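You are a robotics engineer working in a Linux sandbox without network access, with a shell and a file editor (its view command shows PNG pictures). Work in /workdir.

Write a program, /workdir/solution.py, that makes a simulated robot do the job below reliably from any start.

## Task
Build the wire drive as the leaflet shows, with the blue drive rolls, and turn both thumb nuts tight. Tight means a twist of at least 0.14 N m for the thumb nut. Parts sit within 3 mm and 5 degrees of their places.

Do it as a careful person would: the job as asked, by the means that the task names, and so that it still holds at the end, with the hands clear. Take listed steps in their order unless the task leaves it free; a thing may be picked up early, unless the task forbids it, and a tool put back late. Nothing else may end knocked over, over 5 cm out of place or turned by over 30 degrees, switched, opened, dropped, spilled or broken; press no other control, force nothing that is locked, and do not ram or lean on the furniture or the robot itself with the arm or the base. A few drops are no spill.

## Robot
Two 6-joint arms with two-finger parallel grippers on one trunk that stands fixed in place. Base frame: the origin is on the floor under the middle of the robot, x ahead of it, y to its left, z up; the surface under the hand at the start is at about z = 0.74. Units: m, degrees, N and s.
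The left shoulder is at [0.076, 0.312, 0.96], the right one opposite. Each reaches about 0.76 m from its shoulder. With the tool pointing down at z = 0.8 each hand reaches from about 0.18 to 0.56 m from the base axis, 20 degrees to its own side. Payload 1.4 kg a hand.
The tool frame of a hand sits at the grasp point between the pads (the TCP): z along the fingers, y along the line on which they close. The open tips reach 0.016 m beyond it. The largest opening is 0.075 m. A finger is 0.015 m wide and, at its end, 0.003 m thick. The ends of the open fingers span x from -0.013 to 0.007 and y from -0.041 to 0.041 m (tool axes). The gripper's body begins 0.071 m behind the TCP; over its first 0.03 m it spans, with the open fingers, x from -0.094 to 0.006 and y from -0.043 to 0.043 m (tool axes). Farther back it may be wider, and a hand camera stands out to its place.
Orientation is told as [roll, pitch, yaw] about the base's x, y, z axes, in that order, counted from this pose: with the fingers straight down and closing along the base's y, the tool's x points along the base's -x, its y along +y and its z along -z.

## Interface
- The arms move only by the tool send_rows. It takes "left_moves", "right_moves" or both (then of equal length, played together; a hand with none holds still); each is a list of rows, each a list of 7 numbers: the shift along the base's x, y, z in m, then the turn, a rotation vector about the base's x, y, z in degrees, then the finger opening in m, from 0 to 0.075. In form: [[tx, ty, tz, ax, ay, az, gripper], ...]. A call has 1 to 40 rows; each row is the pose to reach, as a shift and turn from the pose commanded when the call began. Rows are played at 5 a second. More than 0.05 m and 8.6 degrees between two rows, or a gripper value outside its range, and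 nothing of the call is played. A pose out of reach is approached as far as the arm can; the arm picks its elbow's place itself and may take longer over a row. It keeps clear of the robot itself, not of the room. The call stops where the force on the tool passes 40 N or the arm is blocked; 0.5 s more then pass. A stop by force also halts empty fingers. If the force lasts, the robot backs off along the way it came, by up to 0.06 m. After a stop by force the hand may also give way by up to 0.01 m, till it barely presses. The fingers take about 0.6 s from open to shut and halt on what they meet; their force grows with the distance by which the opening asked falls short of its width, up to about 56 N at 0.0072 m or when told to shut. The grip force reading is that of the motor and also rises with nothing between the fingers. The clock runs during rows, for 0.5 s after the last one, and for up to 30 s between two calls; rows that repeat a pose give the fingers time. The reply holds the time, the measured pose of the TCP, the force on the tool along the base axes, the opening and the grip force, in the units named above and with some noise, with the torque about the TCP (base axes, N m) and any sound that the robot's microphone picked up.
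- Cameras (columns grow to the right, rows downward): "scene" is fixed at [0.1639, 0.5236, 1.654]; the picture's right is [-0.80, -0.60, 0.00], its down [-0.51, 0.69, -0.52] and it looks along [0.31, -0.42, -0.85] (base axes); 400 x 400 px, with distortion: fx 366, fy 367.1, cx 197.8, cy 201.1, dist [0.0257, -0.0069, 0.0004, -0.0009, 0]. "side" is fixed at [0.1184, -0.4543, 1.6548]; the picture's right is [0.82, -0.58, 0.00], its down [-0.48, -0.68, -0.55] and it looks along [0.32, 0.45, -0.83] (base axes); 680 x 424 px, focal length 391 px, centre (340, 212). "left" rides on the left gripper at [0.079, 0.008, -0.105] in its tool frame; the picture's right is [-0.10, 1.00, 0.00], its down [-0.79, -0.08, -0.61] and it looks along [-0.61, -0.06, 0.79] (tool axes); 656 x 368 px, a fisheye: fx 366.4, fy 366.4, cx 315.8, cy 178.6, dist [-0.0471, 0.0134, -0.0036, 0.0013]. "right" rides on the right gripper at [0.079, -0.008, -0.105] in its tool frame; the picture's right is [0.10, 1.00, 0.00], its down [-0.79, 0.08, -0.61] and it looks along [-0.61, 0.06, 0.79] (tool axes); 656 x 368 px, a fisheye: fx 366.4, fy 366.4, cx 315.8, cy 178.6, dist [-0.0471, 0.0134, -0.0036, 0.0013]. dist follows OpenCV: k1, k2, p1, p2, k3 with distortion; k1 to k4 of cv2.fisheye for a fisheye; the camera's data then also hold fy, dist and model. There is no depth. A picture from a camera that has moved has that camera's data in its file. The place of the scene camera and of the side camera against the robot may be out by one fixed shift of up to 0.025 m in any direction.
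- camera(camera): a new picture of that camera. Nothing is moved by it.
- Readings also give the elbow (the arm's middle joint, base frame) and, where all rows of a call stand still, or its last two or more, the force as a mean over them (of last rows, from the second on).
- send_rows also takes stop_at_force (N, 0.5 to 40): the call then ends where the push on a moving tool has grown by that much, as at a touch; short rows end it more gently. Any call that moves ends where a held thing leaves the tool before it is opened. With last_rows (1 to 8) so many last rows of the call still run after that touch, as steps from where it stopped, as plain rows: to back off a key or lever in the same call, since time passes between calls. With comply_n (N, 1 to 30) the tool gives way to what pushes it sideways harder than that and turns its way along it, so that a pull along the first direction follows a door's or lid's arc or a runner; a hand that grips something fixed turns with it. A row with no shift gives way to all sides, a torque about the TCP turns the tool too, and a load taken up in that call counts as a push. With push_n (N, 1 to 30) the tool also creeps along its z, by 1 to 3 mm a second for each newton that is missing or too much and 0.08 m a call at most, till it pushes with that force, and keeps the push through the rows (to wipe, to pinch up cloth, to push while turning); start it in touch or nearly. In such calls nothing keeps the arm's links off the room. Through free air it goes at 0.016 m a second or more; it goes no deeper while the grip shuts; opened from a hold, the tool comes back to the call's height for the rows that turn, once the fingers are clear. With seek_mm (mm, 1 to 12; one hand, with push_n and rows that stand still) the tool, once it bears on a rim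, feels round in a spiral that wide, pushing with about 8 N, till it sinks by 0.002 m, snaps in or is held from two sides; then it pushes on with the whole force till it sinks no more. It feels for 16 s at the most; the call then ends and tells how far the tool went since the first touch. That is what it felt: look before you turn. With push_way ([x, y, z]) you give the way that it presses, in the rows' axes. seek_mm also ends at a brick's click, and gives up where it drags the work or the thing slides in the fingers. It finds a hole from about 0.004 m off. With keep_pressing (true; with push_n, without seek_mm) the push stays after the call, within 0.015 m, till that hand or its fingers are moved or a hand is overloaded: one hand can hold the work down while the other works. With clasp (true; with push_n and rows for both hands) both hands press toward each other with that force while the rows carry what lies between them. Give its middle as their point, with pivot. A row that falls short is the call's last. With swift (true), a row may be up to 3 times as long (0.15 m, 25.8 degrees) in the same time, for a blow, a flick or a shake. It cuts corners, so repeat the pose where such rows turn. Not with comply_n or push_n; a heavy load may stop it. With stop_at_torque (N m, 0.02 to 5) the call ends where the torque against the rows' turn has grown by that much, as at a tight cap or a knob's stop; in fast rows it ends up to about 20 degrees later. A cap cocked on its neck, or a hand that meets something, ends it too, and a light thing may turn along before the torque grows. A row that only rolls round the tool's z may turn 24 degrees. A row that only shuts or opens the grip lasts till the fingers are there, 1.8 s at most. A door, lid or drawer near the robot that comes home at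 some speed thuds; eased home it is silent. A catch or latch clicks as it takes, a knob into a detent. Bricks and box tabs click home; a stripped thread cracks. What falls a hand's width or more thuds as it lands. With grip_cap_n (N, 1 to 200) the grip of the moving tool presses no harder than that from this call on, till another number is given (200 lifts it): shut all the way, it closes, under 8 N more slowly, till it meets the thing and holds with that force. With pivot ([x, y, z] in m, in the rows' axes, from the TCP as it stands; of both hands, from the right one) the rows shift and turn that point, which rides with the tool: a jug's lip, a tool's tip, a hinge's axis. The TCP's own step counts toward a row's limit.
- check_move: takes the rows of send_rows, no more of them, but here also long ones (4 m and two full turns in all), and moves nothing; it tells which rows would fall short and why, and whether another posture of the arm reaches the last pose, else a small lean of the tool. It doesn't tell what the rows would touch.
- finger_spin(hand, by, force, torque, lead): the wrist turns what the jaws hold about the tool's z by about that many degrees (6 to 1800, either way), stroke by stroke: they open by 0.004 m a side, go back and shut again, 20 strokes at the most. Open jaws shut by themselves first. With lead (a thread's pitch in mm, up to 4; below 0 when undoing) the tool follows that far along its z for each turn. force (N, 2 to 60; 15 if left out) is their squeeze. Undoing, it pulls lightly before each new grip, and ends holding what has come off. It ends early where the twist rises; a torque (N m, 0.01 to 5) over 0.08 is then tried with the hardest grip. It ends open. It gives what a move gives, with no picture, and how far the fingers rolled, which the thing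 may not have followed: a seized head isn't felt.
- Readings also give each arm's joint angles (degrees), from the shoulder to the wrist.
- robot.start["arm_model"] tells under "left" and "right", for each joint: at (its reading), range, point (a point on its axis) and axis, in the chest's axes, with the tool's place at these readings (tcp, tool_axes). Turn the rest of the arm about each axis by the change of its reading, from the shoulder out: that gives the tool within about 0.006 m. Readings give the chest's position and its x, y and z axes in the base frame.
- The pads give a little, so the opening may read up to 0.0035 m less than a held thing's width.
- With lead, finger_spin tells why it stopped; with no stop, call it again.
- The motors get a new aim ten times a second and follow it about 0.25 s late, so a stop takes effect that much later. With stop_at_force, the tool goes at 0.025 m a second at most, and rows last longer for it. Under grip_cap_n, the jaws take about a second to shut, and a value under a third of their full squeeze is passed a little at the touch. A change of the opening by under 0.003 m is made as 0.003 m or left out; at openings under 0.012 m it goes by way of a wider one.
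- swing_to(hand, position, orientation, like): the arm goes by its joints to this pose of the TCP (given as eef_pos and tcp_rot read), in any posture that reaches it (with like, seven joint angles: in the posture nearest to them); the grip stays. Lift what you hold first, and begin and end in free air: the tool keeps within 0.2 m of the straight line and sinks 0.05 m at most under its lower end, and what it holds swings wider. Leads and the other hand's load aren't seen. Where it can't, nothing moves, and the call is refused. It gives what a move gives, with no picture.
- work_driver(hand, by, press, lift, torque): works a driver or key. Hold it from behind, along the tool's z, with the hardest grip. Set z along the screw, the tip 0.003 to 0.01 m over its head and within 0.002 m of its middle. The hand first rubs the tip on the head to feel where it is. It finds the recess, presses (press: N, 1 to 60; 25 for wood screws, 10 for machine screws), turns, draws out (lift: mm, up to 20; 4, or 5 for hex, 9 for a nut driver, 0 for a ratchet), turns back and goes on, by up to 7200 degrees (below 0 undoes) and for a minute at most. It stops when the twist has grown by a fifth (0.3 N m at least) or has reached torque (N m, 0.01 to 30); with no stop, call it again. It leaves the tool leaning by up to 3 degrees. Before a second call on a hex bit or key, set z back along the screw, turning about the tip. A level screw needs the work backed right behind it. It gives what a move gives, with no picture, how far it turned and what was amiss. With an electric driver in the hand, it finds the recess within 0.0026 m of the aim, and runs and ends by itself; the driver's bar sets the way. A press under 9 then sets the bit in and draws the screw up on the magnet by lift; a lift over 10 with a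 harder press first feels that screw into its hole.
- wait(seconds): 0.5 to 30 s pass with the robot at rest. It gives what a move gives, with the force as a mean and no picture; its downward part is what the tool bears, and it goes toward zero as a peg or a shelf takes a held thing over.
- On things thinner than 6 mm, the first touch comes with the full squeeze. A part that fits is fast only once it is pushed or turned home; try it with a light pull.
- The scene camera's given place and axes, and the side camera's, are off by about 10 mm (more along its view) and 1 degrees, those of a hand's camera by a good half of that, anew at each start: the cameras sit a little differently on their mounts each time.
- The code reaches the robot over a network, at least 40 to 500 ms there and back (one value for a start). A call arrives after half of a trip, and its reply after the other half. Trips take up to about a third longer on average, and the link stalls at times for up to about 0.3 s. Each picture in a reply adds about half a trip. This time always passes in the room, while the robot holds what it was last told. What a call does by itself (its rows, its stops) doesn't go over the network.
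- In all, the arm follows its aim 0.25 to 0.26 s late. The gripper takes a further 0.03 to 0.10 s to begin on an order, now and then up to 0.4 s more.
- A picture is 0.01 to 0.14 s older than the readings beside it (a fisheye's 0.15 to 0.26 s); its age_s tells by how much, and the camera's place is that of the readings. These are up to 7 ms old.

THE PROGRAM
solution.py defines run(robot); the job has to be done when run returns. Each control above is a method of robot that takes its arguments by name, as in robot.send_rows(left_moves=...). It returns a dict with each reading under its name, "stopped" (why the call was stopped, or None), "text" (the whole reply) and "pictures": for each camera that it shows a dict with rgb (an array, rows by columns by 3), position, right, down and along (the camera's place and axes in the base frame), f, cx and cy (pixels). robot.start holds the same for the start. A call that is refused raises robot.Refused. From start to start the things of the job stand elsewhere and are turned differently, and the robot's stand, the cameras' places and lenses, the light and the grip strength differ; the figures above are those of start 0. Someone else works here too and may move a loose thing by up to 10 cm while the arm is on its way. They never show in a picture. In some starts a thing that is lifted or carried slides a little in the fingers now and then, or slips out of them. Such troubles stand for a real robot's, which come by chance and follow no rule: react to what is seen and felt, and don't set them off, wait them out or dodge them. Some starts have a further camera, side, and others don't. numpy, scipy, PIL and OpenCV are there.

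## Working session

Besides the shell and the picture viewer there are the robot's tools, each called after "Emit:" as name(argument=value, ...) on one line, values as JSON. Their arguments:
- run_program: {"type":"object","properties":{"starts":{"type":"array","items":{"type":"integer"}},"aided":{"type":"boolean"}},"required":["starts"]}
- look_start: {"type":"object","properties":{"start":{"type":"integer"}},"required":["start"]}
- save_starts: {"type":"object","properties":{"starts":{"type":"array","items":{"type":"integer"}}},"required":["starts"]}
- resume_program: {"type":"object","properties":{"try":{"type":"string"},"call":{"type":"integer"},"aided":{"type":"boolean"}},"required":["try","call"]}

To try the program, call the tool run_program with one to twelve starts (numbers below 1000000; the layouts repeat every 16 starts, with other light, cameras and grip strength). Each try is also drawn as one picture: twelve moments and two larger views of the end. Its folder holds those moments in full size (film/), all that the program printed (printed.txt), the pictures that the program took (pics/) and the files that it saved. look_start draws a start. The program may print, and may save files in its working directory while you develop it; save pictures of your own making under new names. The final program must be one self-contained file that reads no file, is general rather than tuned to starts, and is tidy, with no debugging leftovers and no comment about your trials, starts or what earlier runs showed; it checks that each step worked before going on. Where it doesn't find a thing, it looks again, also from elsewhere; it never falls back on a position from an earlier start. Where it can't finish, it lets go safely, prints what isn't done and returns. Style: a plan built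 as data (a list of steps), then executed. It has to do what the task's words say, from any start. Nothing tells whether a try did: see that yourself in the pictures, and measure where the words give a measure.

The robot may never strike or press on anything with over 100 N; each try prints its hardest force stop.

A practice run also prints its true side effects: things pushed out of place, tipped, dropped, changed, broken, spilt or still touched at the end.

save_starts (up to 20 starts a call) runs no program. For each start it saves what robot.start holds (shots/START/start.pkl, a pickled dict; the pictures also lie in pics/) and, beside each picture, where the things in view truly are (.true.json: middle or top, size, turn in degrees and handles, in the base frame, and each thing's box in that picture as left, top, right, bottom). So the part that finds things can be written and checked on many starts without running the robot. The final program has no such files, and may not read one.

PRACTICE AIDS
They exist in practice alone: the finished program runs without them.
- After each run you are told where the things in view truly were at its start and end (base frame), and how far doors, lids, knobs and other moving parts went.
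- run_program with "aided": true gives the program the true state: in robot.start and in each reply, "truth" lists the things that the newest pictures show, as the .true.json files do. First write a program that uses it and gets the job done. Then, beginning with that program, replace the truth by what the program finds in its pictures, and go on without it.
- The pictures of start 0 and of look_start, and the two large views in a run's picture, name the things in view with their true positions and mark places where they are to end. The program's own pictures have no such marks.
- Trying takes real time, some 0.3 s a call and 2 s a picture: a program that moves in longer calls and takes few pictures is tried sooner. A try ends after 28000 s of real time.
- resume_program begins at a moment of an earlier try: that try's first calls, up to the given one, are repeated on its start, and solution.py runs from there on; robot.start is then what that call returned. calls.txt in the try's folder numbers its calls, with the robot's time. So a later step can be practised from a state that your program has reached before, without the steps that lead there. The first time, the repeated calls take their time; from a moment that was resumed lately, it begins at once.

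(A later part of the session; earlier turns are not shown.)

Emit:
run_program(starts=[311,313,314,315,316,317,318,319,320,328])

```text
start 311: the program ran to its end; ended at 1415 s after 611 calls; force stops 0; side effects: none; picture: runs/058_start311/film.png
truly, at the start (base frame, m): small gear middle [0.339, 0.107, 0.749], turned -107.0 degrees; large gear middle [0.373, 0.215, 0.75], turned -77.0 degrees; drive roll middle [0.376, -0.128, 0.746], turned -123.0 degrees; left-hand pressure arm middle [0.63, 0.424, 0.761], turned -86.0 degrees; tensioner middle [0.645, -0.131, 0.752], turned -91.0 degrees; large gear middle [0.462, 0.374, 0.75], turned -87.0 degrees; drive roll middle [0.533, -0.338, 0.746], turned -84.0 degrees; right-hand pressure arm middle [0.661, 0.169, 0.761], turned -79.0 degrees; tensioner middle [0.694, -0.255, 0.752], turned -115.0 degrees; middle wire guide middle [0.525, 0.2, 0.757], turned -106.0 degrees; inlet guide middle [0.42, 0.277, 0.757], turned -90.0 degrees; thumb nut middle [0.517, -0.194, 0.747], turned -116.0 degrees; thumb nut middle [0.337, -0.28, 0.747], turned -121.0 degrees; drive roll middle [0.463, -0.215, 0.746], turned -90.0 degrees; drive roll middle [0.538, -0.14, 0.746], turned -90.0 degrees
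truly, at the end (base frame, m): small gear middle [0.469, 0.05, 0.799], turned -121.0 degrees; large gear middle [0.483, 0.019, 0.8], turned -91.0 degrees; drive roll middle [0.482, 0.081, 0.804], turned 6.0 degrees; left-hand pressure arm middle [0.53, 0.091, 0.811], turned -88.0 degrees; tensioner middle [0.551, 0.12, 0.802], turned -90.0 degrees; large gear middle [0.483, 0.081, 0.8], turned -149.0 degrees; drive roll middle [0.483, 0.02, 0.804], turned 156.0 degrees; right-hand pressure arm middle [0.531, 0.008, 0.811], turned -91.0 degrees; tensioner middle [0.551, -0.02, 0.802], turned -90.0 degrees; middle wire guide middle [0.503, 0.05, 0.801], turned -90.0 degrees; inlet guide middle [0.503, 0.119, 0.801], turned -89.0 degrees; thumb nut middle [0.483, 0.081, 0.818], turned -62.0 degrees; thumb nut middle [0.483, 0.019, 0.818], turned -68.0 degrees; drive roll middle [0.463, -0.215, 0.746], turned -90.0 degrees
fit left pressure arm: something has been moved
The wire drive is built.

start 313: the program ran to its end; ended at 1492 s after 603 calls; force stops 0; side effects: none; picture: runs/058_start313/film.png
truly, at the start (base frame, m): small gear middle [0.357, 0.128, 0.749], turned -100.0 degrees; large gear middle [0.408, 0.274, 0.75], turned -83.0 degrees; drive roll middle [0.467, -0.141, 0.746], turned -114.0 degrees; left-hand pressure arm middle [0.579, 0.417, 0.761], turned -83.0 degrees; tensioner middle [0.567, -0.063, 0.752], turned -68.0 degrees; large gear middle [0.437, 0.41, 0.75], turned -82.0 degrees; drive roll middle [0.405, -0.213, 0.746], turned -97.0 degrees; right-hand pressure arm middle [0.639, 0.296, 0.761], turned -124.0 degrees; tensioner middle [0.549, -0.288, 0.752], turned -71.0 degrees; middle wire guide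 middle [0.572, 0.207, 0.757], turned -118.0 degrees; inlet guide middle [0.418, 0.194, 0.757], turned -127.0 degrees; thumb nut middle [0.674, -0.126, 0.747], turned -72.0 degrees; thumb nut middle [0.371, -0.283, 0.747], turned -110.0 degrees; drive roll middle [0.463, -0.215, 0.746], turned -90.0 degrees
truly, at the end (base frame, m): small gear middle [0.469, 0.05, 0.799], turned -119.0 degrees; large gear middle [0.483, 0.019, 0.8], turned -136.0 degrees; drive roll middle [0.483, 0.019, 0.804], turned 92.0 degrees; left-hand pressure arm middle [0.531, 0.092, 0.811], turned -89.0 degrees; tensioner middle [0.551, -0.02, 0.802], turned -90.0 degrees; large gear middle [0.483, 0.081, 0.8], turned -154.0 degrees; drive roll middle [0.483, 0.082, 0.804], turned 50.0 degrees; right-hand pressure arm middle [0.531, 0.009, 0.811], turned -91.0 degrees; tensioner middle [0.551, 0.12, 0.802], turned -90.0 degrees; middle wire guide middle [0.503, 0.05, 0.801], turned -90.0 degrees; inlet guide middle [0.503, 0.12, 0.801], turned -91.0 degrees; thumb nut middle [0.483, 0.019, 0.818], turned -31.0 degrees; thumb nut middle [0.483, 0.081, 0.818], turned -39.0 degrees; drive roll middle [0.463, -0.215, 0.746], turned -90.0 degrees
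The wire drive is built.

start 314: the program ran to its end; ended at 1727 s after 615 calls; force stops 0; side effects: none; picture: runs/058_start314/film.png
truly, at the start (base frame, m): small gear middle [0.484, 0.229, 0.749], turned -109.0 degrees; large gear middle [0.37, 0.191, 0.75], turned -92.0 degrees; drive roll middle [0.465, -0.148, 0.746], turned -80.0 degrees; left-hand pressure arm middle [0.659, 0.372, 0.761], turned -103.0 degrees; tensioner middle [0.59, -0.04, 0.752], turned -82.0 degrees; large gear middle [0.494, 0.39, 0.75], turned -54.0 degrees; drive roll middle [0.519, -0.316, 0.746], turned -111.0 degrees; right-hand pressure arm middle [0.663, 0.201, 0.761], turned -79.0 degrees; tensioner middle [0.635, -0.166, 0.752], turned -79.0 degrees; middle wire guide middle [0.506, 0.184, 0.757], turned -124.0 degrees; inlet guide middle [0.42, 0.295, 0.757], turned -60.0 degrees; thumb nut middle [0.482, -0.091, 0.747], turned -73.0 degrees; thumb nut middle [0.362, -0.162, 0.747], turned -129.0 degrees; drive roll middle [0.463, -0.215, 0.746], turned -90.0 degrees
truly, at the end (base frame, m): small gear middle [0.47, 0.05, 0.799], turned -136.0 degrees; large gear middle [0.483, 0.081, 0.8], turned -120.0 degrees; drive roll middle [0.482, 0.019, 0.804], turned 130.0 degrees; left-hand pressure arm middle [0.531, 0.091, 0.811], turned -89.0 degrees; tensioner middle [0.551, -0.02, 0.802], turned -89.0 degrees; large gear middle [0.482, 0.019, 0.8], turned -88.0 degrees; drive roll middle [0.483, 0.082, 0.804], turned 117.0 degrees; right-hand pressure arm middle [0.531, 0.008, 0.811], turned -91.0 degrees; tensioner middle [0.551, 0.12, 0.802], turned -90.0 degrees; middle wire guide middle [0.503, 0.05, 0.801], turned -90.0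 degrees; inlet guide middle [0.503, 0.119, 0.801], turned -91.0 degrees; thumb nut middle [0.483, 0.019, 0.818], turned -63.0 degrees; thumb nut middle [0.483, 0.081, 0.818], turned -78.0 degrees; drive roll middle [0.463, -0.215, 0.746], turned -90.0 degrees
fit right pressure arm: the left arm stopped short: stopped in row 8 (left hand): the held thing left the tool; the commanded pose is now the measured one
The wire drive is built.

start 315: the program ran to its end; ended at 1969 s after 692 calls; force stops 1, the hardest at 40 N; side effects: none; picture: runs/058_start315/film.png
truly, at the start (base frame, m): small gear middle [0.541, 0.178, 0.749], turned -126.0 degrees; large gear middle [0.387, 0.162, 0.75], turned -92.0 degrees; drive roll middle [0.4, -0.017, 0.746], turned -118.0 degrees; left-hand pressure arm middle [0.543, 0.421, 0.761], turned -116.0 degrees; tensioner middle [0.597, -0.043, 0.752], turned -56.0 degrees; large gear middle [0.435, 0.382, 0.75], turned -72.0 degrees; drive roll middle [0.554, -0.285, 0.746], turned -95.0 degrees; right-hand pressure arm middle [0.616, 0.254, 0.761], turned -92.0 degrees; tensioner middle [0.638, -0.263, 0.752], turned -90.0 degrees; middle wire guide middle [0.596, 0.173, 0.757], turned -112.0 degrees; inlet guide middle [0.402, 0.233, 0.757], turned -64.0 degrees; thumb nut middle [0.522, -0.228, 0.747], turned -115.0 degrees; thumb nut middle [0.414, -0.203, 0.747], turned -92.0 degrees; drive roll middle [0.463, -0.215, 0.746], turned -90.0 degrees; drive roll middle [0.538, -0.14, 0.746], turned -90.0 degrees
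truly, at the end (base frame, m): small gear middle [0.469, 0.05, 0.799], turned -132.0 degrees; large gear middle [0.483, 0.081, 0.8], turned -122.0 degrees; drive roll middle [0.483, 0.082, 0.804], turned 24.0 degrees; left-hand pressure arm middle [0.531, 0.092, 0.811], turned -89.0 degrees; tensioner middle [0.551, -0.02, 0.802], turned -90.0 degrees; large gear middle [0.483, 0.019, 0.8], turned -128.0 degrees; drive roll middle [0.482, 0.019, 0.804], turned 162.0 degrees; right-hand pressure arm middle [0.531, 0.008, 0.811], turned -91.0 degrees; tensioner middle [0.551, 0.12, 0.802], turned -90.0 degrees; middle wire guide middle [0.503, 0.05, 0.801], turned -90.0 degrees; inlet guide middle [0.503, 0.12, 0.801], turned -90.0 degrees; thumb nut middle [0.483, 0.019, 0.818], turned -75.0 degrees; thumb nut middle [0.483, 0.081, 0.818], turned -37.0 degrees; drive roll middle [0.463, -0.215, 0.746], turned -90.0 degrees
start right thumb nut: something has been moved
fit left tensioner: the right arm stopped short: stopped in row 8 (right hand): the held thing left the tool; the commanded pose is now the measured one
fit left tensioner: the right arm stopped short: stopped in row 6 (right hand): the held thing left the tool; the commanded pose is now the measured one
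The wire drive is built.

start 316: the program ran to its end; ended at 1383 s after 565 calls; force stops 0; side effects: none; picture: runs/058_start316/film.png
truly, at the start (base frame, m): small gear middle [0.579, 0.155, 0.749], turned -74.0 degrees; large gear middle [0.403, 0.287, 0.75], turned -81.0 degrees; drive roll middle [0.41, -0.045, 0.746], turned -58.0 degrees; left-hand pressure arm middle [0.691, 0.259, 0.761], turned -84.0 degrees; tensioner middle [0.502, -0.091, 0.752], turned -93.0 degrees; large gear middle [0.45, 0.368, 0.75], turned -69.0 degrees; drive roll middle [0.54, -0.303, 0.746], turned -57.0 degrees; right-hand pressure arm middle [0.599, 0.256, 0.761], turned -69.0 degrees; tensioner middle [0.614, -0.121, 0.752], turned -83.0 degrees; middle wire guide middle [0.484, 0.174, 0.757], turned -119.0 degrees; inlet guide middle [0.489, 0.296, 0.757], turned -119.0 degrees; thumb nut middle [0.603, -0.255, 0.747], turned -55.0 degrees; thumb nut middle [0.516, -0.219, 0.747], turned -106.0 degrees; drive roll middle [0.463, -0.215, 0.746], turned -90.0 degrees; drive roll middle [0.538, -0.14, 0.746], turned -90.0 degrees
truly, at the end (base frame, m): small gear middle [0.469, 0.05, 0.799], turned -134.0 degrees; large gear middle [0.482, 0.081, 0.8], turned -135.0 degrees; drive roll middle [0.483, 0.082, 0.804], turned 14.0 degrees; left-hand pressure arm middle [0.531, 0.092, 0.811], turned -89.0 degrees; tensioner middle [0.551, 0.12, 0.802], turned -90.0 degrees; large gear middle [0.483, 0.019, 0.8], turned -104.0 degrees; drive roll middle [0.482, 0.019, 0.804], turned 157.0 degrees; right-hand pressure arm middle [0.531, 0.008, 0.811], turned -91.0 degrees; tensioner middle [0.551, -0.02, 0.802], turned -90.0 degrees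; middle wire guide middle [0.503, 0.05, 0.801], turned -90.0 degrees; inlet guide middle [0.503, 0.119, 0.801], turned -89.0 degrees; thumb nut middle [0.483, 0.019, 0.818], turned 0.0 degrees; thumb nut middle [0.483, 0.081, 0.818], turned -52.0 degrees; drive roll middle [0.463, -0.215, 0.746], turned -90.0 degrees
The wire drive is built.

start 317: the program ran to its end; ended at 1382 s after 598 calls; force stops 0; side effects: none; picture: runs/058_start317/film.png
truly, at the start (base frame, m): small gear middle [0.348, 0.1, 0.749], turned -65.0 degrees; large gear middle [0.392, 0.266, 0.75], turned -116.0 degrees; drive roll middle [0.393, -0.082, 0.746], turned -59.0 degrees; left-hand pressure arm middle [0.59, 0.384, 0.761], turned -55.0 degrees; tensioner middle [0.573, -0.065, 0.752], turned -81.0 degrees; large gear middle [0.485, 0.405, 0.75], turned -87.0 degrees; drive roll middle [0.549, -0.303, 0.746], turned -101.0 degrees; right-hand pressure arm middle [0.606, 0.237, 0.761], turned -119.0 degrees; tensioner middle [0.754, -0.217, 0.752], turned -99.0 degrees; middle wire guide middle [0.416, 0.145, 0.757], turned -77.0 degrees; inlet guide middle [0.478, 0.304, 0.757], turned -83.0 degrees; thumb nut middle [0.621, -0.138, 0.747], turned -77.0 degrees; thumb nut middle [0.338, -0.249, 0.747], turned -77.0 degrees; drive roll middle [0.463, -0.215, 0.746], turned -90.0 degrees
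truly, at the end (base frame, m): small gear middle [0.469, 0.05, 0.799], turned 2.0 degrees; large gear middle [0.483, 0.019, 0.8], turned -139.0 degrees; drive roll middle [0.483, 0.081, 0.804], turned 82.0 degrees; left-hand pressure arm middle [0.53, 0.091, 0.811], turned -88.0 degrees; tensioner middle [0.551, 0.12, 0.802], turned -90.0 degrees; large gear middle [0.482, 0.081, 0.8], turned -150.0 degrees; drive roll middle [0.483, 0.018, 0.804], turned 161.0 degrees; right-hand pressure arm middle [0.531, 0.008, 0.811], turned -91.0 degrees; tensioner middle [0.551, -0.02, 0.802], turned -89.0 degrees; middle wire guide middle [0.503, 0.05, 0.801], turned -90.0 degrees; inlet guide middle [0.503, 0.119, 0.801], turned -90.0 degrees; thumb nut middle [0.483, 0.019, 0.818], turned -36.0 degrees; thumb nut middle [0.483, 0.081, 0.818], turned -53.0 degrees; drive roll middle [0.463, -0.215, 0.746], turned -90.0 degrees
fit small gear: something has been moved
The wire drive is built.

start 318: the program ran to its end; ended at 1581 s after 596 calls; force stops 0; side effects: none; picture: runs/058_start318/film.png
truly, at the start (base frame, m): small gear middle [0.366, 0.114, 0.749], turned -85.0 degrees; large gear middle [0.467, 0.164, 0.75], turned -63.0 degrees; drive roll middle [0.42, -0.147, 0.746], turned -89.0 degrees; left-hand pressure arm middle [0.551, 0.397, 0.761], turned -89.0 degrees; tensioner middle [0.619, -0.068, 0.752], turned -78.0 degrees; large gear middle [0.365, 0.317, 0.75], turned -94.0 degrees; drive roll middle [0.542, -0.285, 0.746], turned -75.0 degrees; right-hand pressure arm middle [0.655, 0.222, 0.761], turned -83.0 degrees; tensioner middle [0.625, -0.255, 0.752], turned -113.0 degrees; middle wire guide middle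 [0.571, 0.215, 0.757], turned -97.0 degrees; inlet guide middle [0.483, 0.319, 0.757], turned -116.0 degrees; thumb nut middle [0.522, -0.211, 0.747], turned -123.0 degrees; thumb nut middle [0.46, -0.268, 0.747], turned -114.0 degrees; drive roll middle [0.463, -0.215, 0.746], turned -90.0 degrees
truly, at the end (base frame, m): small gear middle [0.47, 0.05, 0.799], turned -92.0 degrees; large gear middle [0.483, 0.019, 0.8], turned 9.0 degrees; drive roll middle [0.483, 0.082, 0.804], turned 50.0 degrees; left-hand pressure arm middle [0.53, 0.091, 0.811], turned -88.0 degrees; tensioner middle [0.551, -0.02, 0.802], turned -89.0 degrees; large gear middle [0.483, 0.081, 0.8], turned -156.0 degrees; drive roll middle [0.483, 0.018, 0.804], turned 171.0 degrees; right-hand pressure arm middle [0.531, 0.008, 0.811], turned -90.0 degrees; tensioner middle [0.551, 0.12, 0.802], turned -91.0 degrees; middle wire guide middle [0.503, 0.05, 0.801], turned -90.0 degrees; inlet guide middle [0.503, 0.12, 0.801], turned -91.0 degrees; thumb nut middle [0.483, 0.081, 0.818], turned -67.0 degrees; thumb nut middle [0.483, 0.019, 0.818], turned -54.0 degrees; drive roll middle [0.463, -0.215, 0.746], turned -90.0 degrees
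The wire drive is built.

start 319: the program ran to its end; ended at 1768 s after 614 calls; force stops 0; side effects: none; picture: runs/058_start319/film.png
truly, at the start (base frame, m): small gear middle [0.507, 0.221, 0.749], turned -120.0 degrees; large gear middle [0.411, 0.287, 0.75], turned -68.0 degrees; drive roll middle [0.391, -0.023, 0.746], turned -110.0 degrees; left-hand pressure arm middle [0.586, 0.408, 0.761], turned -82.0 degrees; tensioner middle [0.666, -0.14, 0.752], turned -96.0 degrees; large gear middle [0.481, 0.376, 0.75], turned -107.0 degrees; drive roll middle [0.558, -0.33, 0.746], turned -117.0 degrees; right-hand pressure arm middle [0.588, 0.193, 0.761], turned -82.0 degrees; tensioner middle [0.664, -0.273, 0.752], turned -110.0 degrees; middle wire guide middle [0.419, 0.151, 0.757], turned -111.0 degrees; inlet guide middle [0.496, 0.159, 0.757], turned -88.0 degrees; thumb nut middle [0.64, -0.093, 0.747], turned -73.0 degrees; thumb nut middle [0.451, -0.303, 0.747], turned -111.0 degrees; drive roll middle [0.463, -0.215, 0.746], turned -90.0 degrees
truly, at the end (base frame, m): small gear middle [0.469, 0.05, 0.799], turned -150.0 degrees; large gear middle [0.483, 0.019, 0.8], turned -89.0 degrees; drive roll middle [0.483, 0.082, 0.804], turned -21.0 degrees; left-hand pressure arm middle [0.531, 0.091, 0.811], turned -89.0 degrees; tensioner middle [0.551, 0.12, 0.802], turned -90.0 degrees; large gear middle [0.483, 0.081, 0.8], turned -168.0 degrees; drive roll middle [0.483, 0.019, 0.804], turned 84.0 degrees; right-hand pressure arm middle [0.531, 0.008, 0.811], turned -90.0 degrees; tensioner middle [0.551, -0.02, 0.802], turned -91.0 degrees; middle wire guide middle [0.503, 0.05, 0.801], turned -90.0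 degrees; inlet guide middle [0.503, 0.119, 0.801], turned -91.0 degrees; thumb nut middle [0.483, 0.019, 0.818], turned -33.0 degrees; thumb nut middle [0.483, 0.081, 0.818], turned -41.0 degrees; drive roll middle [0.463, -0.215, 0.746], turned -90.0 degrees
fit left tensioner: something has been moved
The wire drive is built.

start 320: the program ran to its end; ended at 1696 s after 594 calls; force stops 0; side effects: none; picture: runs/058_start320/film.png
truly, at the start (base frame, m): small gear middle [0.492, 0.259, 0.749], turned -71.0 degrees; large gear middle [0.382, 0.245, 0.75], turned -94.0 degrees; drive roll middle [0.382, -0.064, 0.746], turned -88.0 degrees; left-hand pressure arm middle [0.602, 0.403, 0.761], turned -100.0 degrees; tensioner middle [0.645, -0.115, 0.752], turned -62.0 degrees; large gear middle [0.388, 0.327, 0.75], turned -85.0 degrees; drive roll middle [0.545, -0.284, 0.746], turned -97.0 degrees; right-hand pressure arm middle [0.599, 0.164, 0.761], turned -109.0 degrees; tensioner middle [0.648, -0.207, 0.752], turned -124.0 degrees; middle wire guide middle [0.459, 0.176, 0.757], turned -99.0 degrees; inlet guide middle [0.442, 0.282, 0.757], turned -114.0 degrees; thumb nut middle [0.452, -0.096, 0.747], turned -64.0 degrees; thumb nut middle [0.408, -0.29, 0.747], turned -110.0 degrees; drive roll middle [0.463, -0.215, 0.746], turned -90.0 degrees
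truly, at the end (base frame, m): small gear middle [0.47, 0.05, 0.799], turned -103.0 degrees; large gear middle [0.482, 0.081, 0.8], turned -134.0 degrees; drive roll middle [0.482, 0.081, 0.804], turned 76.0 degrees; left-hand pressure arm middle [0.531, 0.092, 0.811], turned -89.0 degrees; tensioner middle [0.551, -0.02, 0.802], turned -90.0 degrees; large gear middle [0.483, 0.019, 0.8], turned -118.0 degrees; drive roll middle [0.483, 0.018, 0.804], turned 171.0 degrees; right-hand pressure arm middle [0.531, 0.009, 0.811], turned -91.0 degrees; tensioner middle [0.551, 0.12, 0.802], turned -90.0 degrees; middle wire guide middle [0.503, 0.05, 0.801], turned -90.0 degrees; inlet guide middle [0.503, 0.12, 0.801], turned -90.0 degrees; thumb nut middle [0.483, 0.081, 0.818], turned -24.0 degrees; thumb nut middle [0.483, 0.019, 0.818], turned -55.0 degrees; drive roll middle [0.463, -0.215, 0.746], turned -90.0 degrees
fit right large gear: the left arm stopped short: stopped in row 9 (left hand): the held thing left the tool; the commanded pose is now the measured one
The wire drive is built.

start 328: the program ran to its end; ended at 1280 s after 513 calls; force stops 0; side effects: none; picture: runs/058_start328/film.png
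truly, at the start (base frame, m): small gear middle [0.449, -0.149, 0.749], turned -158.0 degrees; large gear middle [0.396, -0.111, 0.75], turned -114.0 degrees; drive roll middle [0.24, -0.327, 0.746], turned -121.0 degrees; left-hand pressure arm middle [0.659, -0.134, 0.761], turned -134.0 degrees; tensioner middle [0.348, -0.458, 0.752], turned -153.0 degrees; large gear middle [0.579, -0.104, 0.75], turned -118.0 degrees; drive roll middle [0.218, -0.618, 0.746], turned -137.0 degrees; right-hand pressure arm middle [0.605, -0.246, 0.761], turned -137.0 degrees; tensioner middle [0.35, -0.579, 0.752], turned -160.0 degrees; middle wire guide middle [0.51, -0.264, 0.757], turned -131.0 degrees; inlet guide middle [0.499, -0.183, 0.757], turned -115.0 degrees; thumb nut middle [0.258, -0.41, 0.747], turned -165.0 degrees; thumb nut middle [0.099, -0.488, 0.747], turned -139.0 degrees; drive roll middle [0.281, -0.479, 0.746], turned -135.0 degrees; drive roll middle [0.175, -0.479, 0.746], turned -135.0 degrees; leaflet middle [0.63, -0.452, 0.873], turned -137.0 degrees
truly, at the end (base frame, m): small gear middle [0.367, -0.296, 0.799], turned -177.0 degrees; large gear middle [0.399, -0.284, 0.8], turned -161.0 degrees; drive roll middle [0.354, -0.328, 0.804], turned -147.0 degrees; left-hand pressure arm middle [0.439, -0.31, 0.811], turned -133.0 degrees; tensioner middle [0.376, -0.403, 0.802], turned -135.0 degrees; large gear middle [0.354, -0.328, 0.8], turned -131.0 degrees; drive roll middle [0.399, -0.283, 0.804], turned -38.0 degrees; right-hand pressure arm middle [0.381, -0.369, 0.811], turned -136.0 degrees; tensioner middle [0.475, -0.304, 0.802], turned -135.0 degrees; middle wire guide middle [0.391, -0.321, 0.801], turned -135.0 degrees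; inlet guide middle [0.44, -0.271, 0.801], turned -136.0 degrees; thumb nut middle [0.399, -0.284, 0.818], turned -65.0 degrees; thumb nut middle [0.355, -0.328, 0.818], turned -84.0 degrees; drive roll middle [0.281, -0.479, 0.746], turned -135.0 degrees; drive roll middle [0.175, -0.479, 0.746], turned -135.0 degrees; leaflet middle [0.63, -0.452, 0.873], turned -137.0 degrees
The wire drive is built.
```

```bash
cd /workdir; cmp solution.py bak/final_058.py && echo same; ls runs/058_start315/film | head -30; grep -n -i -E "force|stop" runs/058_start315/calls.txt | head; cat runs/058_start315/printed.txt; grep -n -E "open\(|pickle|LOG|debug|TODO|trial|start [0-9]|\.json|imwrite|truth" solution.py | head; sed -n 1,30p solution.py; grep -n "^PLAN" -B26 -A30 solution.py | cut -c1-160
```

```text
same
00_0s.png
01_53s.png
02_117s.png
03_175s.png
04_287s.png
05_469s.png
06_651s.png
07_1005s.png
08_1182s.png
09_1382s.png
10_1702s.png
11_1969s.png
start right thumb nut: something has been moved
fit left tensioner: the right arm stopped short: stopped in row 8 (right hand): the held thing left the tool; the commanded pose is now the measured one
fit left tensioner: the right arm stopped short: stopped in row 6 (right hand): the held thing left the tool; the commanded pose is now the measured one
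The wire drive is built.
import cmath
import functools
import itertools
import math

import cv2
import numpy as np
from scipy.linalg import block_diag
from scipy.spatial import ConvexHull


# ---------------------------------------------------------------- poses (4 x 4, millimetres)

DOWN = np.diag([-1.0, 1.0, -1.0, 1.0])
inv = np.linalg.inv
norm = np.linalg.norm


def unit(v):
    return np.asarray(v, float) / norm(v)


def wrap(degrees, period=360.0):
    return (degrees + period / 2) % period - period / 2


def rot(vector):
    return cv2.Rodrigues(np.asarray(vector, float).reshape(3, 1))[0]


1949-SEATS = {
1950-    "small gear": Seat(SMALL_GEAR, shift(*SMALL_PIN, 0), 14.5),
1951-    "left large gear": Seat(LARGE_GEAR, shift(*STUDS[0], 0), 28.1),
1952-    "right large gear": Seat(LARGE_GEAR, shift(*STUDS[1], 0), 28.1),
1953-    "left blue roll": Seat(BLUE_ROLL, shift(*STUDS[0], 8.3), 11.7),
1954-    "right blue roll": Seat(BLUE_ROLL, shift(*STUDS[1], 8.3), 11.7),
1955-    "left thumb nut": Seat(NUT, shift(*STUDS[0], 20.3), 7.8),
1956-    "right thumb nut": Seat(NUT, shift(*STUDS[1], 20.3), 7.8),
1957-    "middle guide": Seat(MIDDLE_GUIDE, shift(*MIDDLE_POCKET, -6.5), 6.5),
1958-    "inlet guide": Seat(INLET_GUIDE, shift(*INLET_POCKET, -6.5), 6.5),
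1959-    "left pressure arm": Seat(LEFT_ARM, shift(*ARM_PINS[0], 0), 28.9, swing=-5.0),
1960-    "right pressure arm": Seat(RIGHT_ARM, shift(*ARM_PINS[1], 0), 28.9, swing=5.0),
1961-    "left tensioner": Seat(TENSIONER, shift(*SIDE_PINS[0], 0), 21.0, locks="left pressure arm"),
1962-    "right tensioner": Seat(TENSIONER, shift(*SIDE_PINS[1], 0), 21.0, locks="right pressure arm"),
1963-}
1964-
1965-
1966-class Step:
1967-    """One of the job's actions, done with the part of this label."""
1968-
1969-    def __init__(self, action, label):
1970-        seat = SEATS[label]
1971-        self.action, self.label = action, label
1972-        self.kind, self.seat, self.entry, self.swing, self.locks = seat.kind, seat.place, seat.entry, seat.swing, seat.locks
1973-
1974-
1975:PLAN = [
1976-    Step("fit", "small gear"),
1977-    Step("fit", "left large gear"),
1978-    Step("fit", "right large gear"),
1979-    Step("fit", "left blue roll"),
1980-    Step("fit", "right blue roll"),
1981-    Step("start", "left thumb nut"),
1982-    Step("tighten", "left thumb nut"),
1983-    Step("start", "right thumb nut"),
1984-    Step("tighten", "right thumb nut"),
1985-    Step("fit", "middle guide"),
1986-    Step("fit", "inlet guide"),
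1987-    Step("fit", "left pressure arm"),
1988-    Step("fit", "right pressure arm"),
1989-    Step("fit", "left tensioner"),
1990-    Step("fit", "right tensioner"),
1991-    Step("review", "left pressure arm"),
1992-    Step("review", "left tensioner"),
1993-    Step("review", "right pressure arm"),
1994-    Step("review", "right tensioner"),
1995-]
1996-
1997-
1998-# ---------------------------------------------------------------- doing the job
1999-
2000-PITCH = 1.25
2001-TRIES = 10
2002-# The search for a pin or pocket, outward and sideways: to and fro, once round, and back to the middle.
2003-SWEEP = [(out, 0) for out in np.r_[-3:4.1:0.7, 3:-2.1:-1]]
2004-SWEEP += [(-2.5 * math.cos(a), 2.5 * math.sin(a)) for a in np.arange(13) * 0.6] + [(0, 1.2)] + [(0, 0)] * 5
2005-
```

View /workdir/runs/058_start315/film.png

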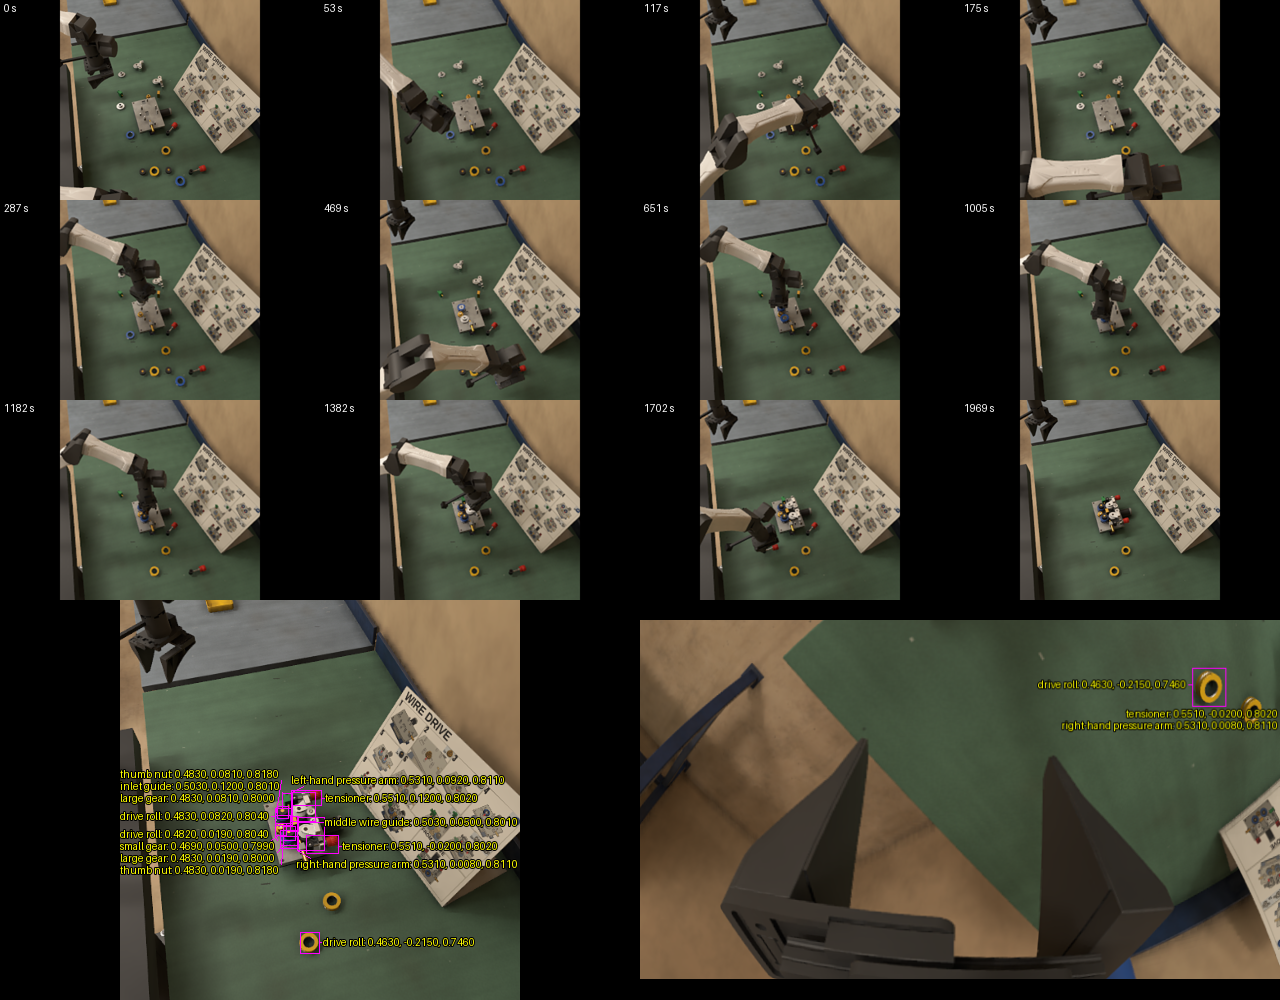

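```bash
cd /workdir/dev; cat > t_y5.py <<'E'
import glob,cv2,numpy as np,os
ims=[]
for d in sorted(glob.glob('/workdir/runs/058_start*')):
    f=sorted(glob.glob(d+'/pics/*t.png'),key=lambda p:int(os.path.basename(p).split('_')[0]))[-1]
    im=cv2.resize(cv2.imread(f),(492,276),interpolation=cv2.INTER_AREA)[::-1,::-1].copy()
    cv2.putText(im,d[-3:],(4,16),0,0.55,(255,255,255),2);ims.append(im)
ims+=[0*ims[0]]*2
cv2.imwrite('/workdir/v/a.png',np.vstack([np.hstack(ims[i:i+3]) for i in range(0,12,3)]))
E
python3 t_y5.py; cd ..; grep -n "#" solution.py | cut -c1-170 | head -60
```

```text
12:# ---------------------------------------------------------------- poses (4 x 4, millimetres)
106:# ---------------------------------------------------------------- shapes made of simple solids
236:# ---------------------------------------------------------------- the hand, in its tool frame
283:# ---------------------------------------------------------------- the wire drive
284:# The plate's frame: x along the wire from inlet to outlet, y towards the motor, z up from its top face.
285:# A part's frame has its origin in its foot, under its bore where it has one, and lies like the plate's when fitted.
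473:# The directions, in a part's frame, that can point down when it has fallen over; those that look alike are left out.
512:# ---------------------------------------------------------------- pictures and fitting shapes to them
718:# ---------------------------------------------------------------- an arm's joints
795:# ---------------------------------------------------------------- moving one arm
797:# The joints stick within about these angles of their aim. Shaking the aim by as much lets them creep to it.
799:STIFFNESS = np.array([1400.0, 1400, 1500, 165, 165, 165])  # N mm per degree
803:FOLD = np.array([0, -0.49, 1, -0.51, 0, 0])  # bends the elbow and draws the hand straight in
805:# What the readings miss: the six joints' offsets, the flange's shift and turn, a shift that the joints make, and the foot's tilt.
806:# That shift and the swivel's offset mostly make up for the way the wrist's offsets displace the tool.
1039:# ---------------------------------------------------------------- finding things on the green mat
1274:# ---------------------------------------------------------------- what is known of the bench
1371:# ---------------------------------------------------------------- choosing arm and grip
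1534:# ---------------------------------------------------------------- parts that have fallen over or lie awkwardly
1565:# Where the pads can close on a part: a frame midway between them, their distance, and their directions (degrees from the frame's y).
1668:# ---------------------------------------------------------------- looking round
1670:# The tool's distance from the arm's foot, its height over the table, its tilt and its turn.
1712:# Parts whose outline is the same upside down: the mark that tells, and the part's axis along which it shows.
1937:# ---------------------------------------------------------------- the plan, in the leaflet's order
1998:# ---------------------------------------------------------------- doing the job
2002:# The search for a pin or pocket, outward and sideways: to and fro, once round, and back to the middle.
2052:    # ---- taking and letting go
2205:    # ---- putting parts on
2307:    # ---- the thumb nuts
2339:    # ---- the whole job
```

View /workdir/v/a.png

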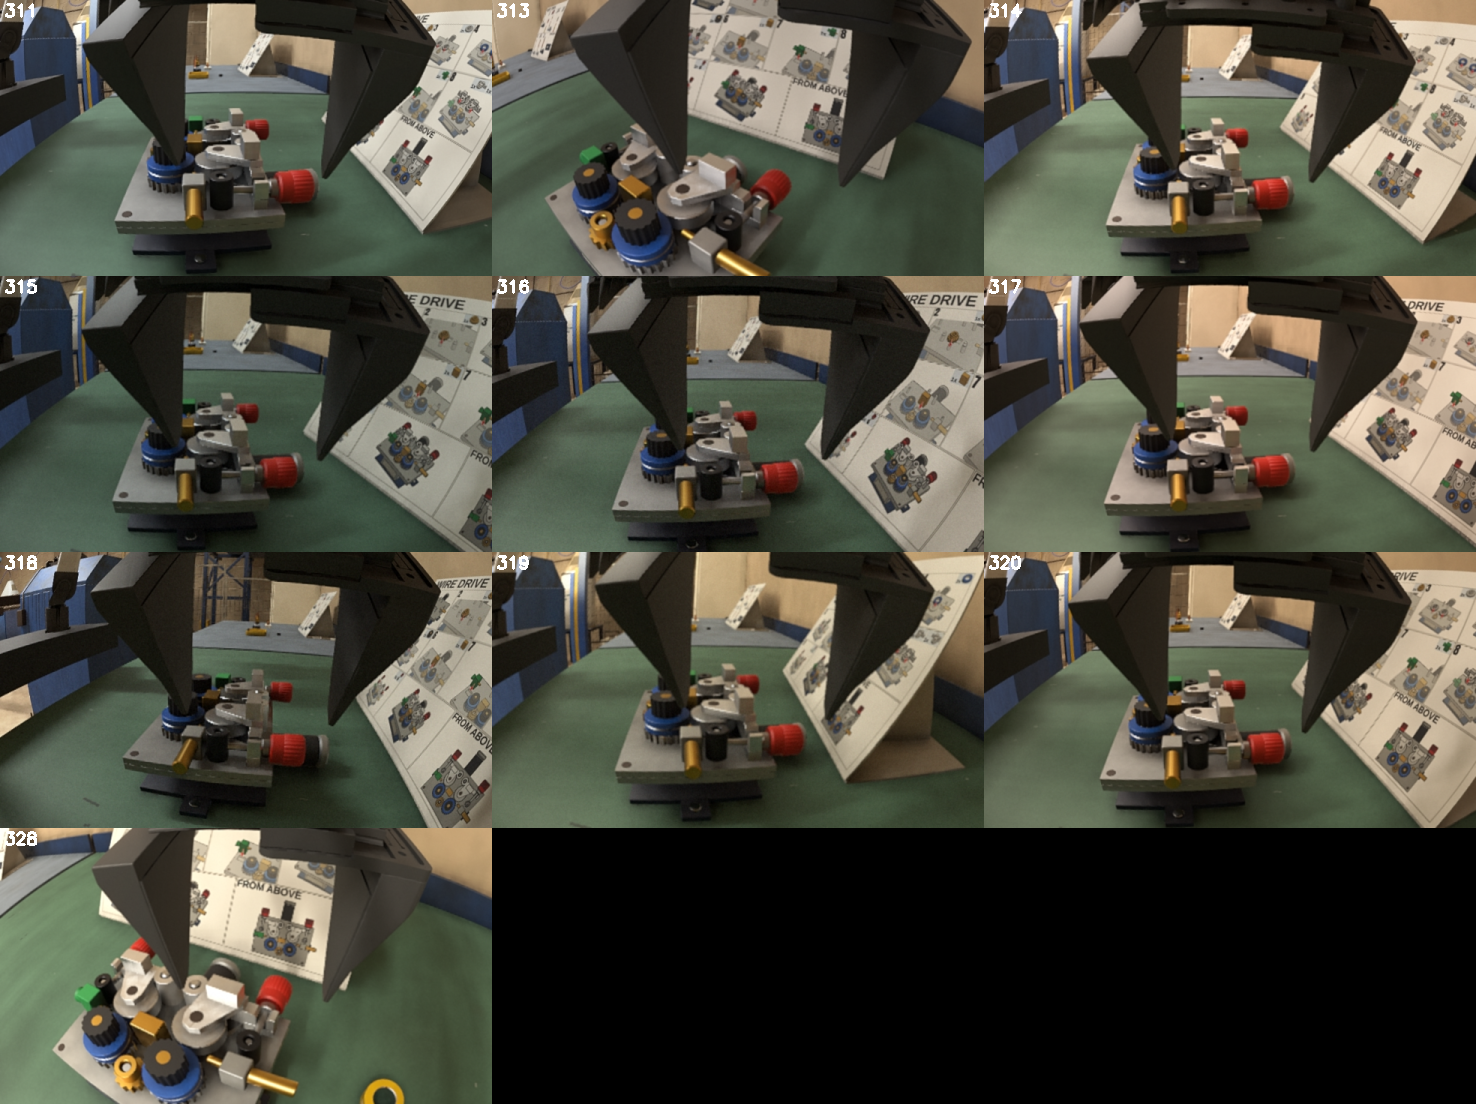

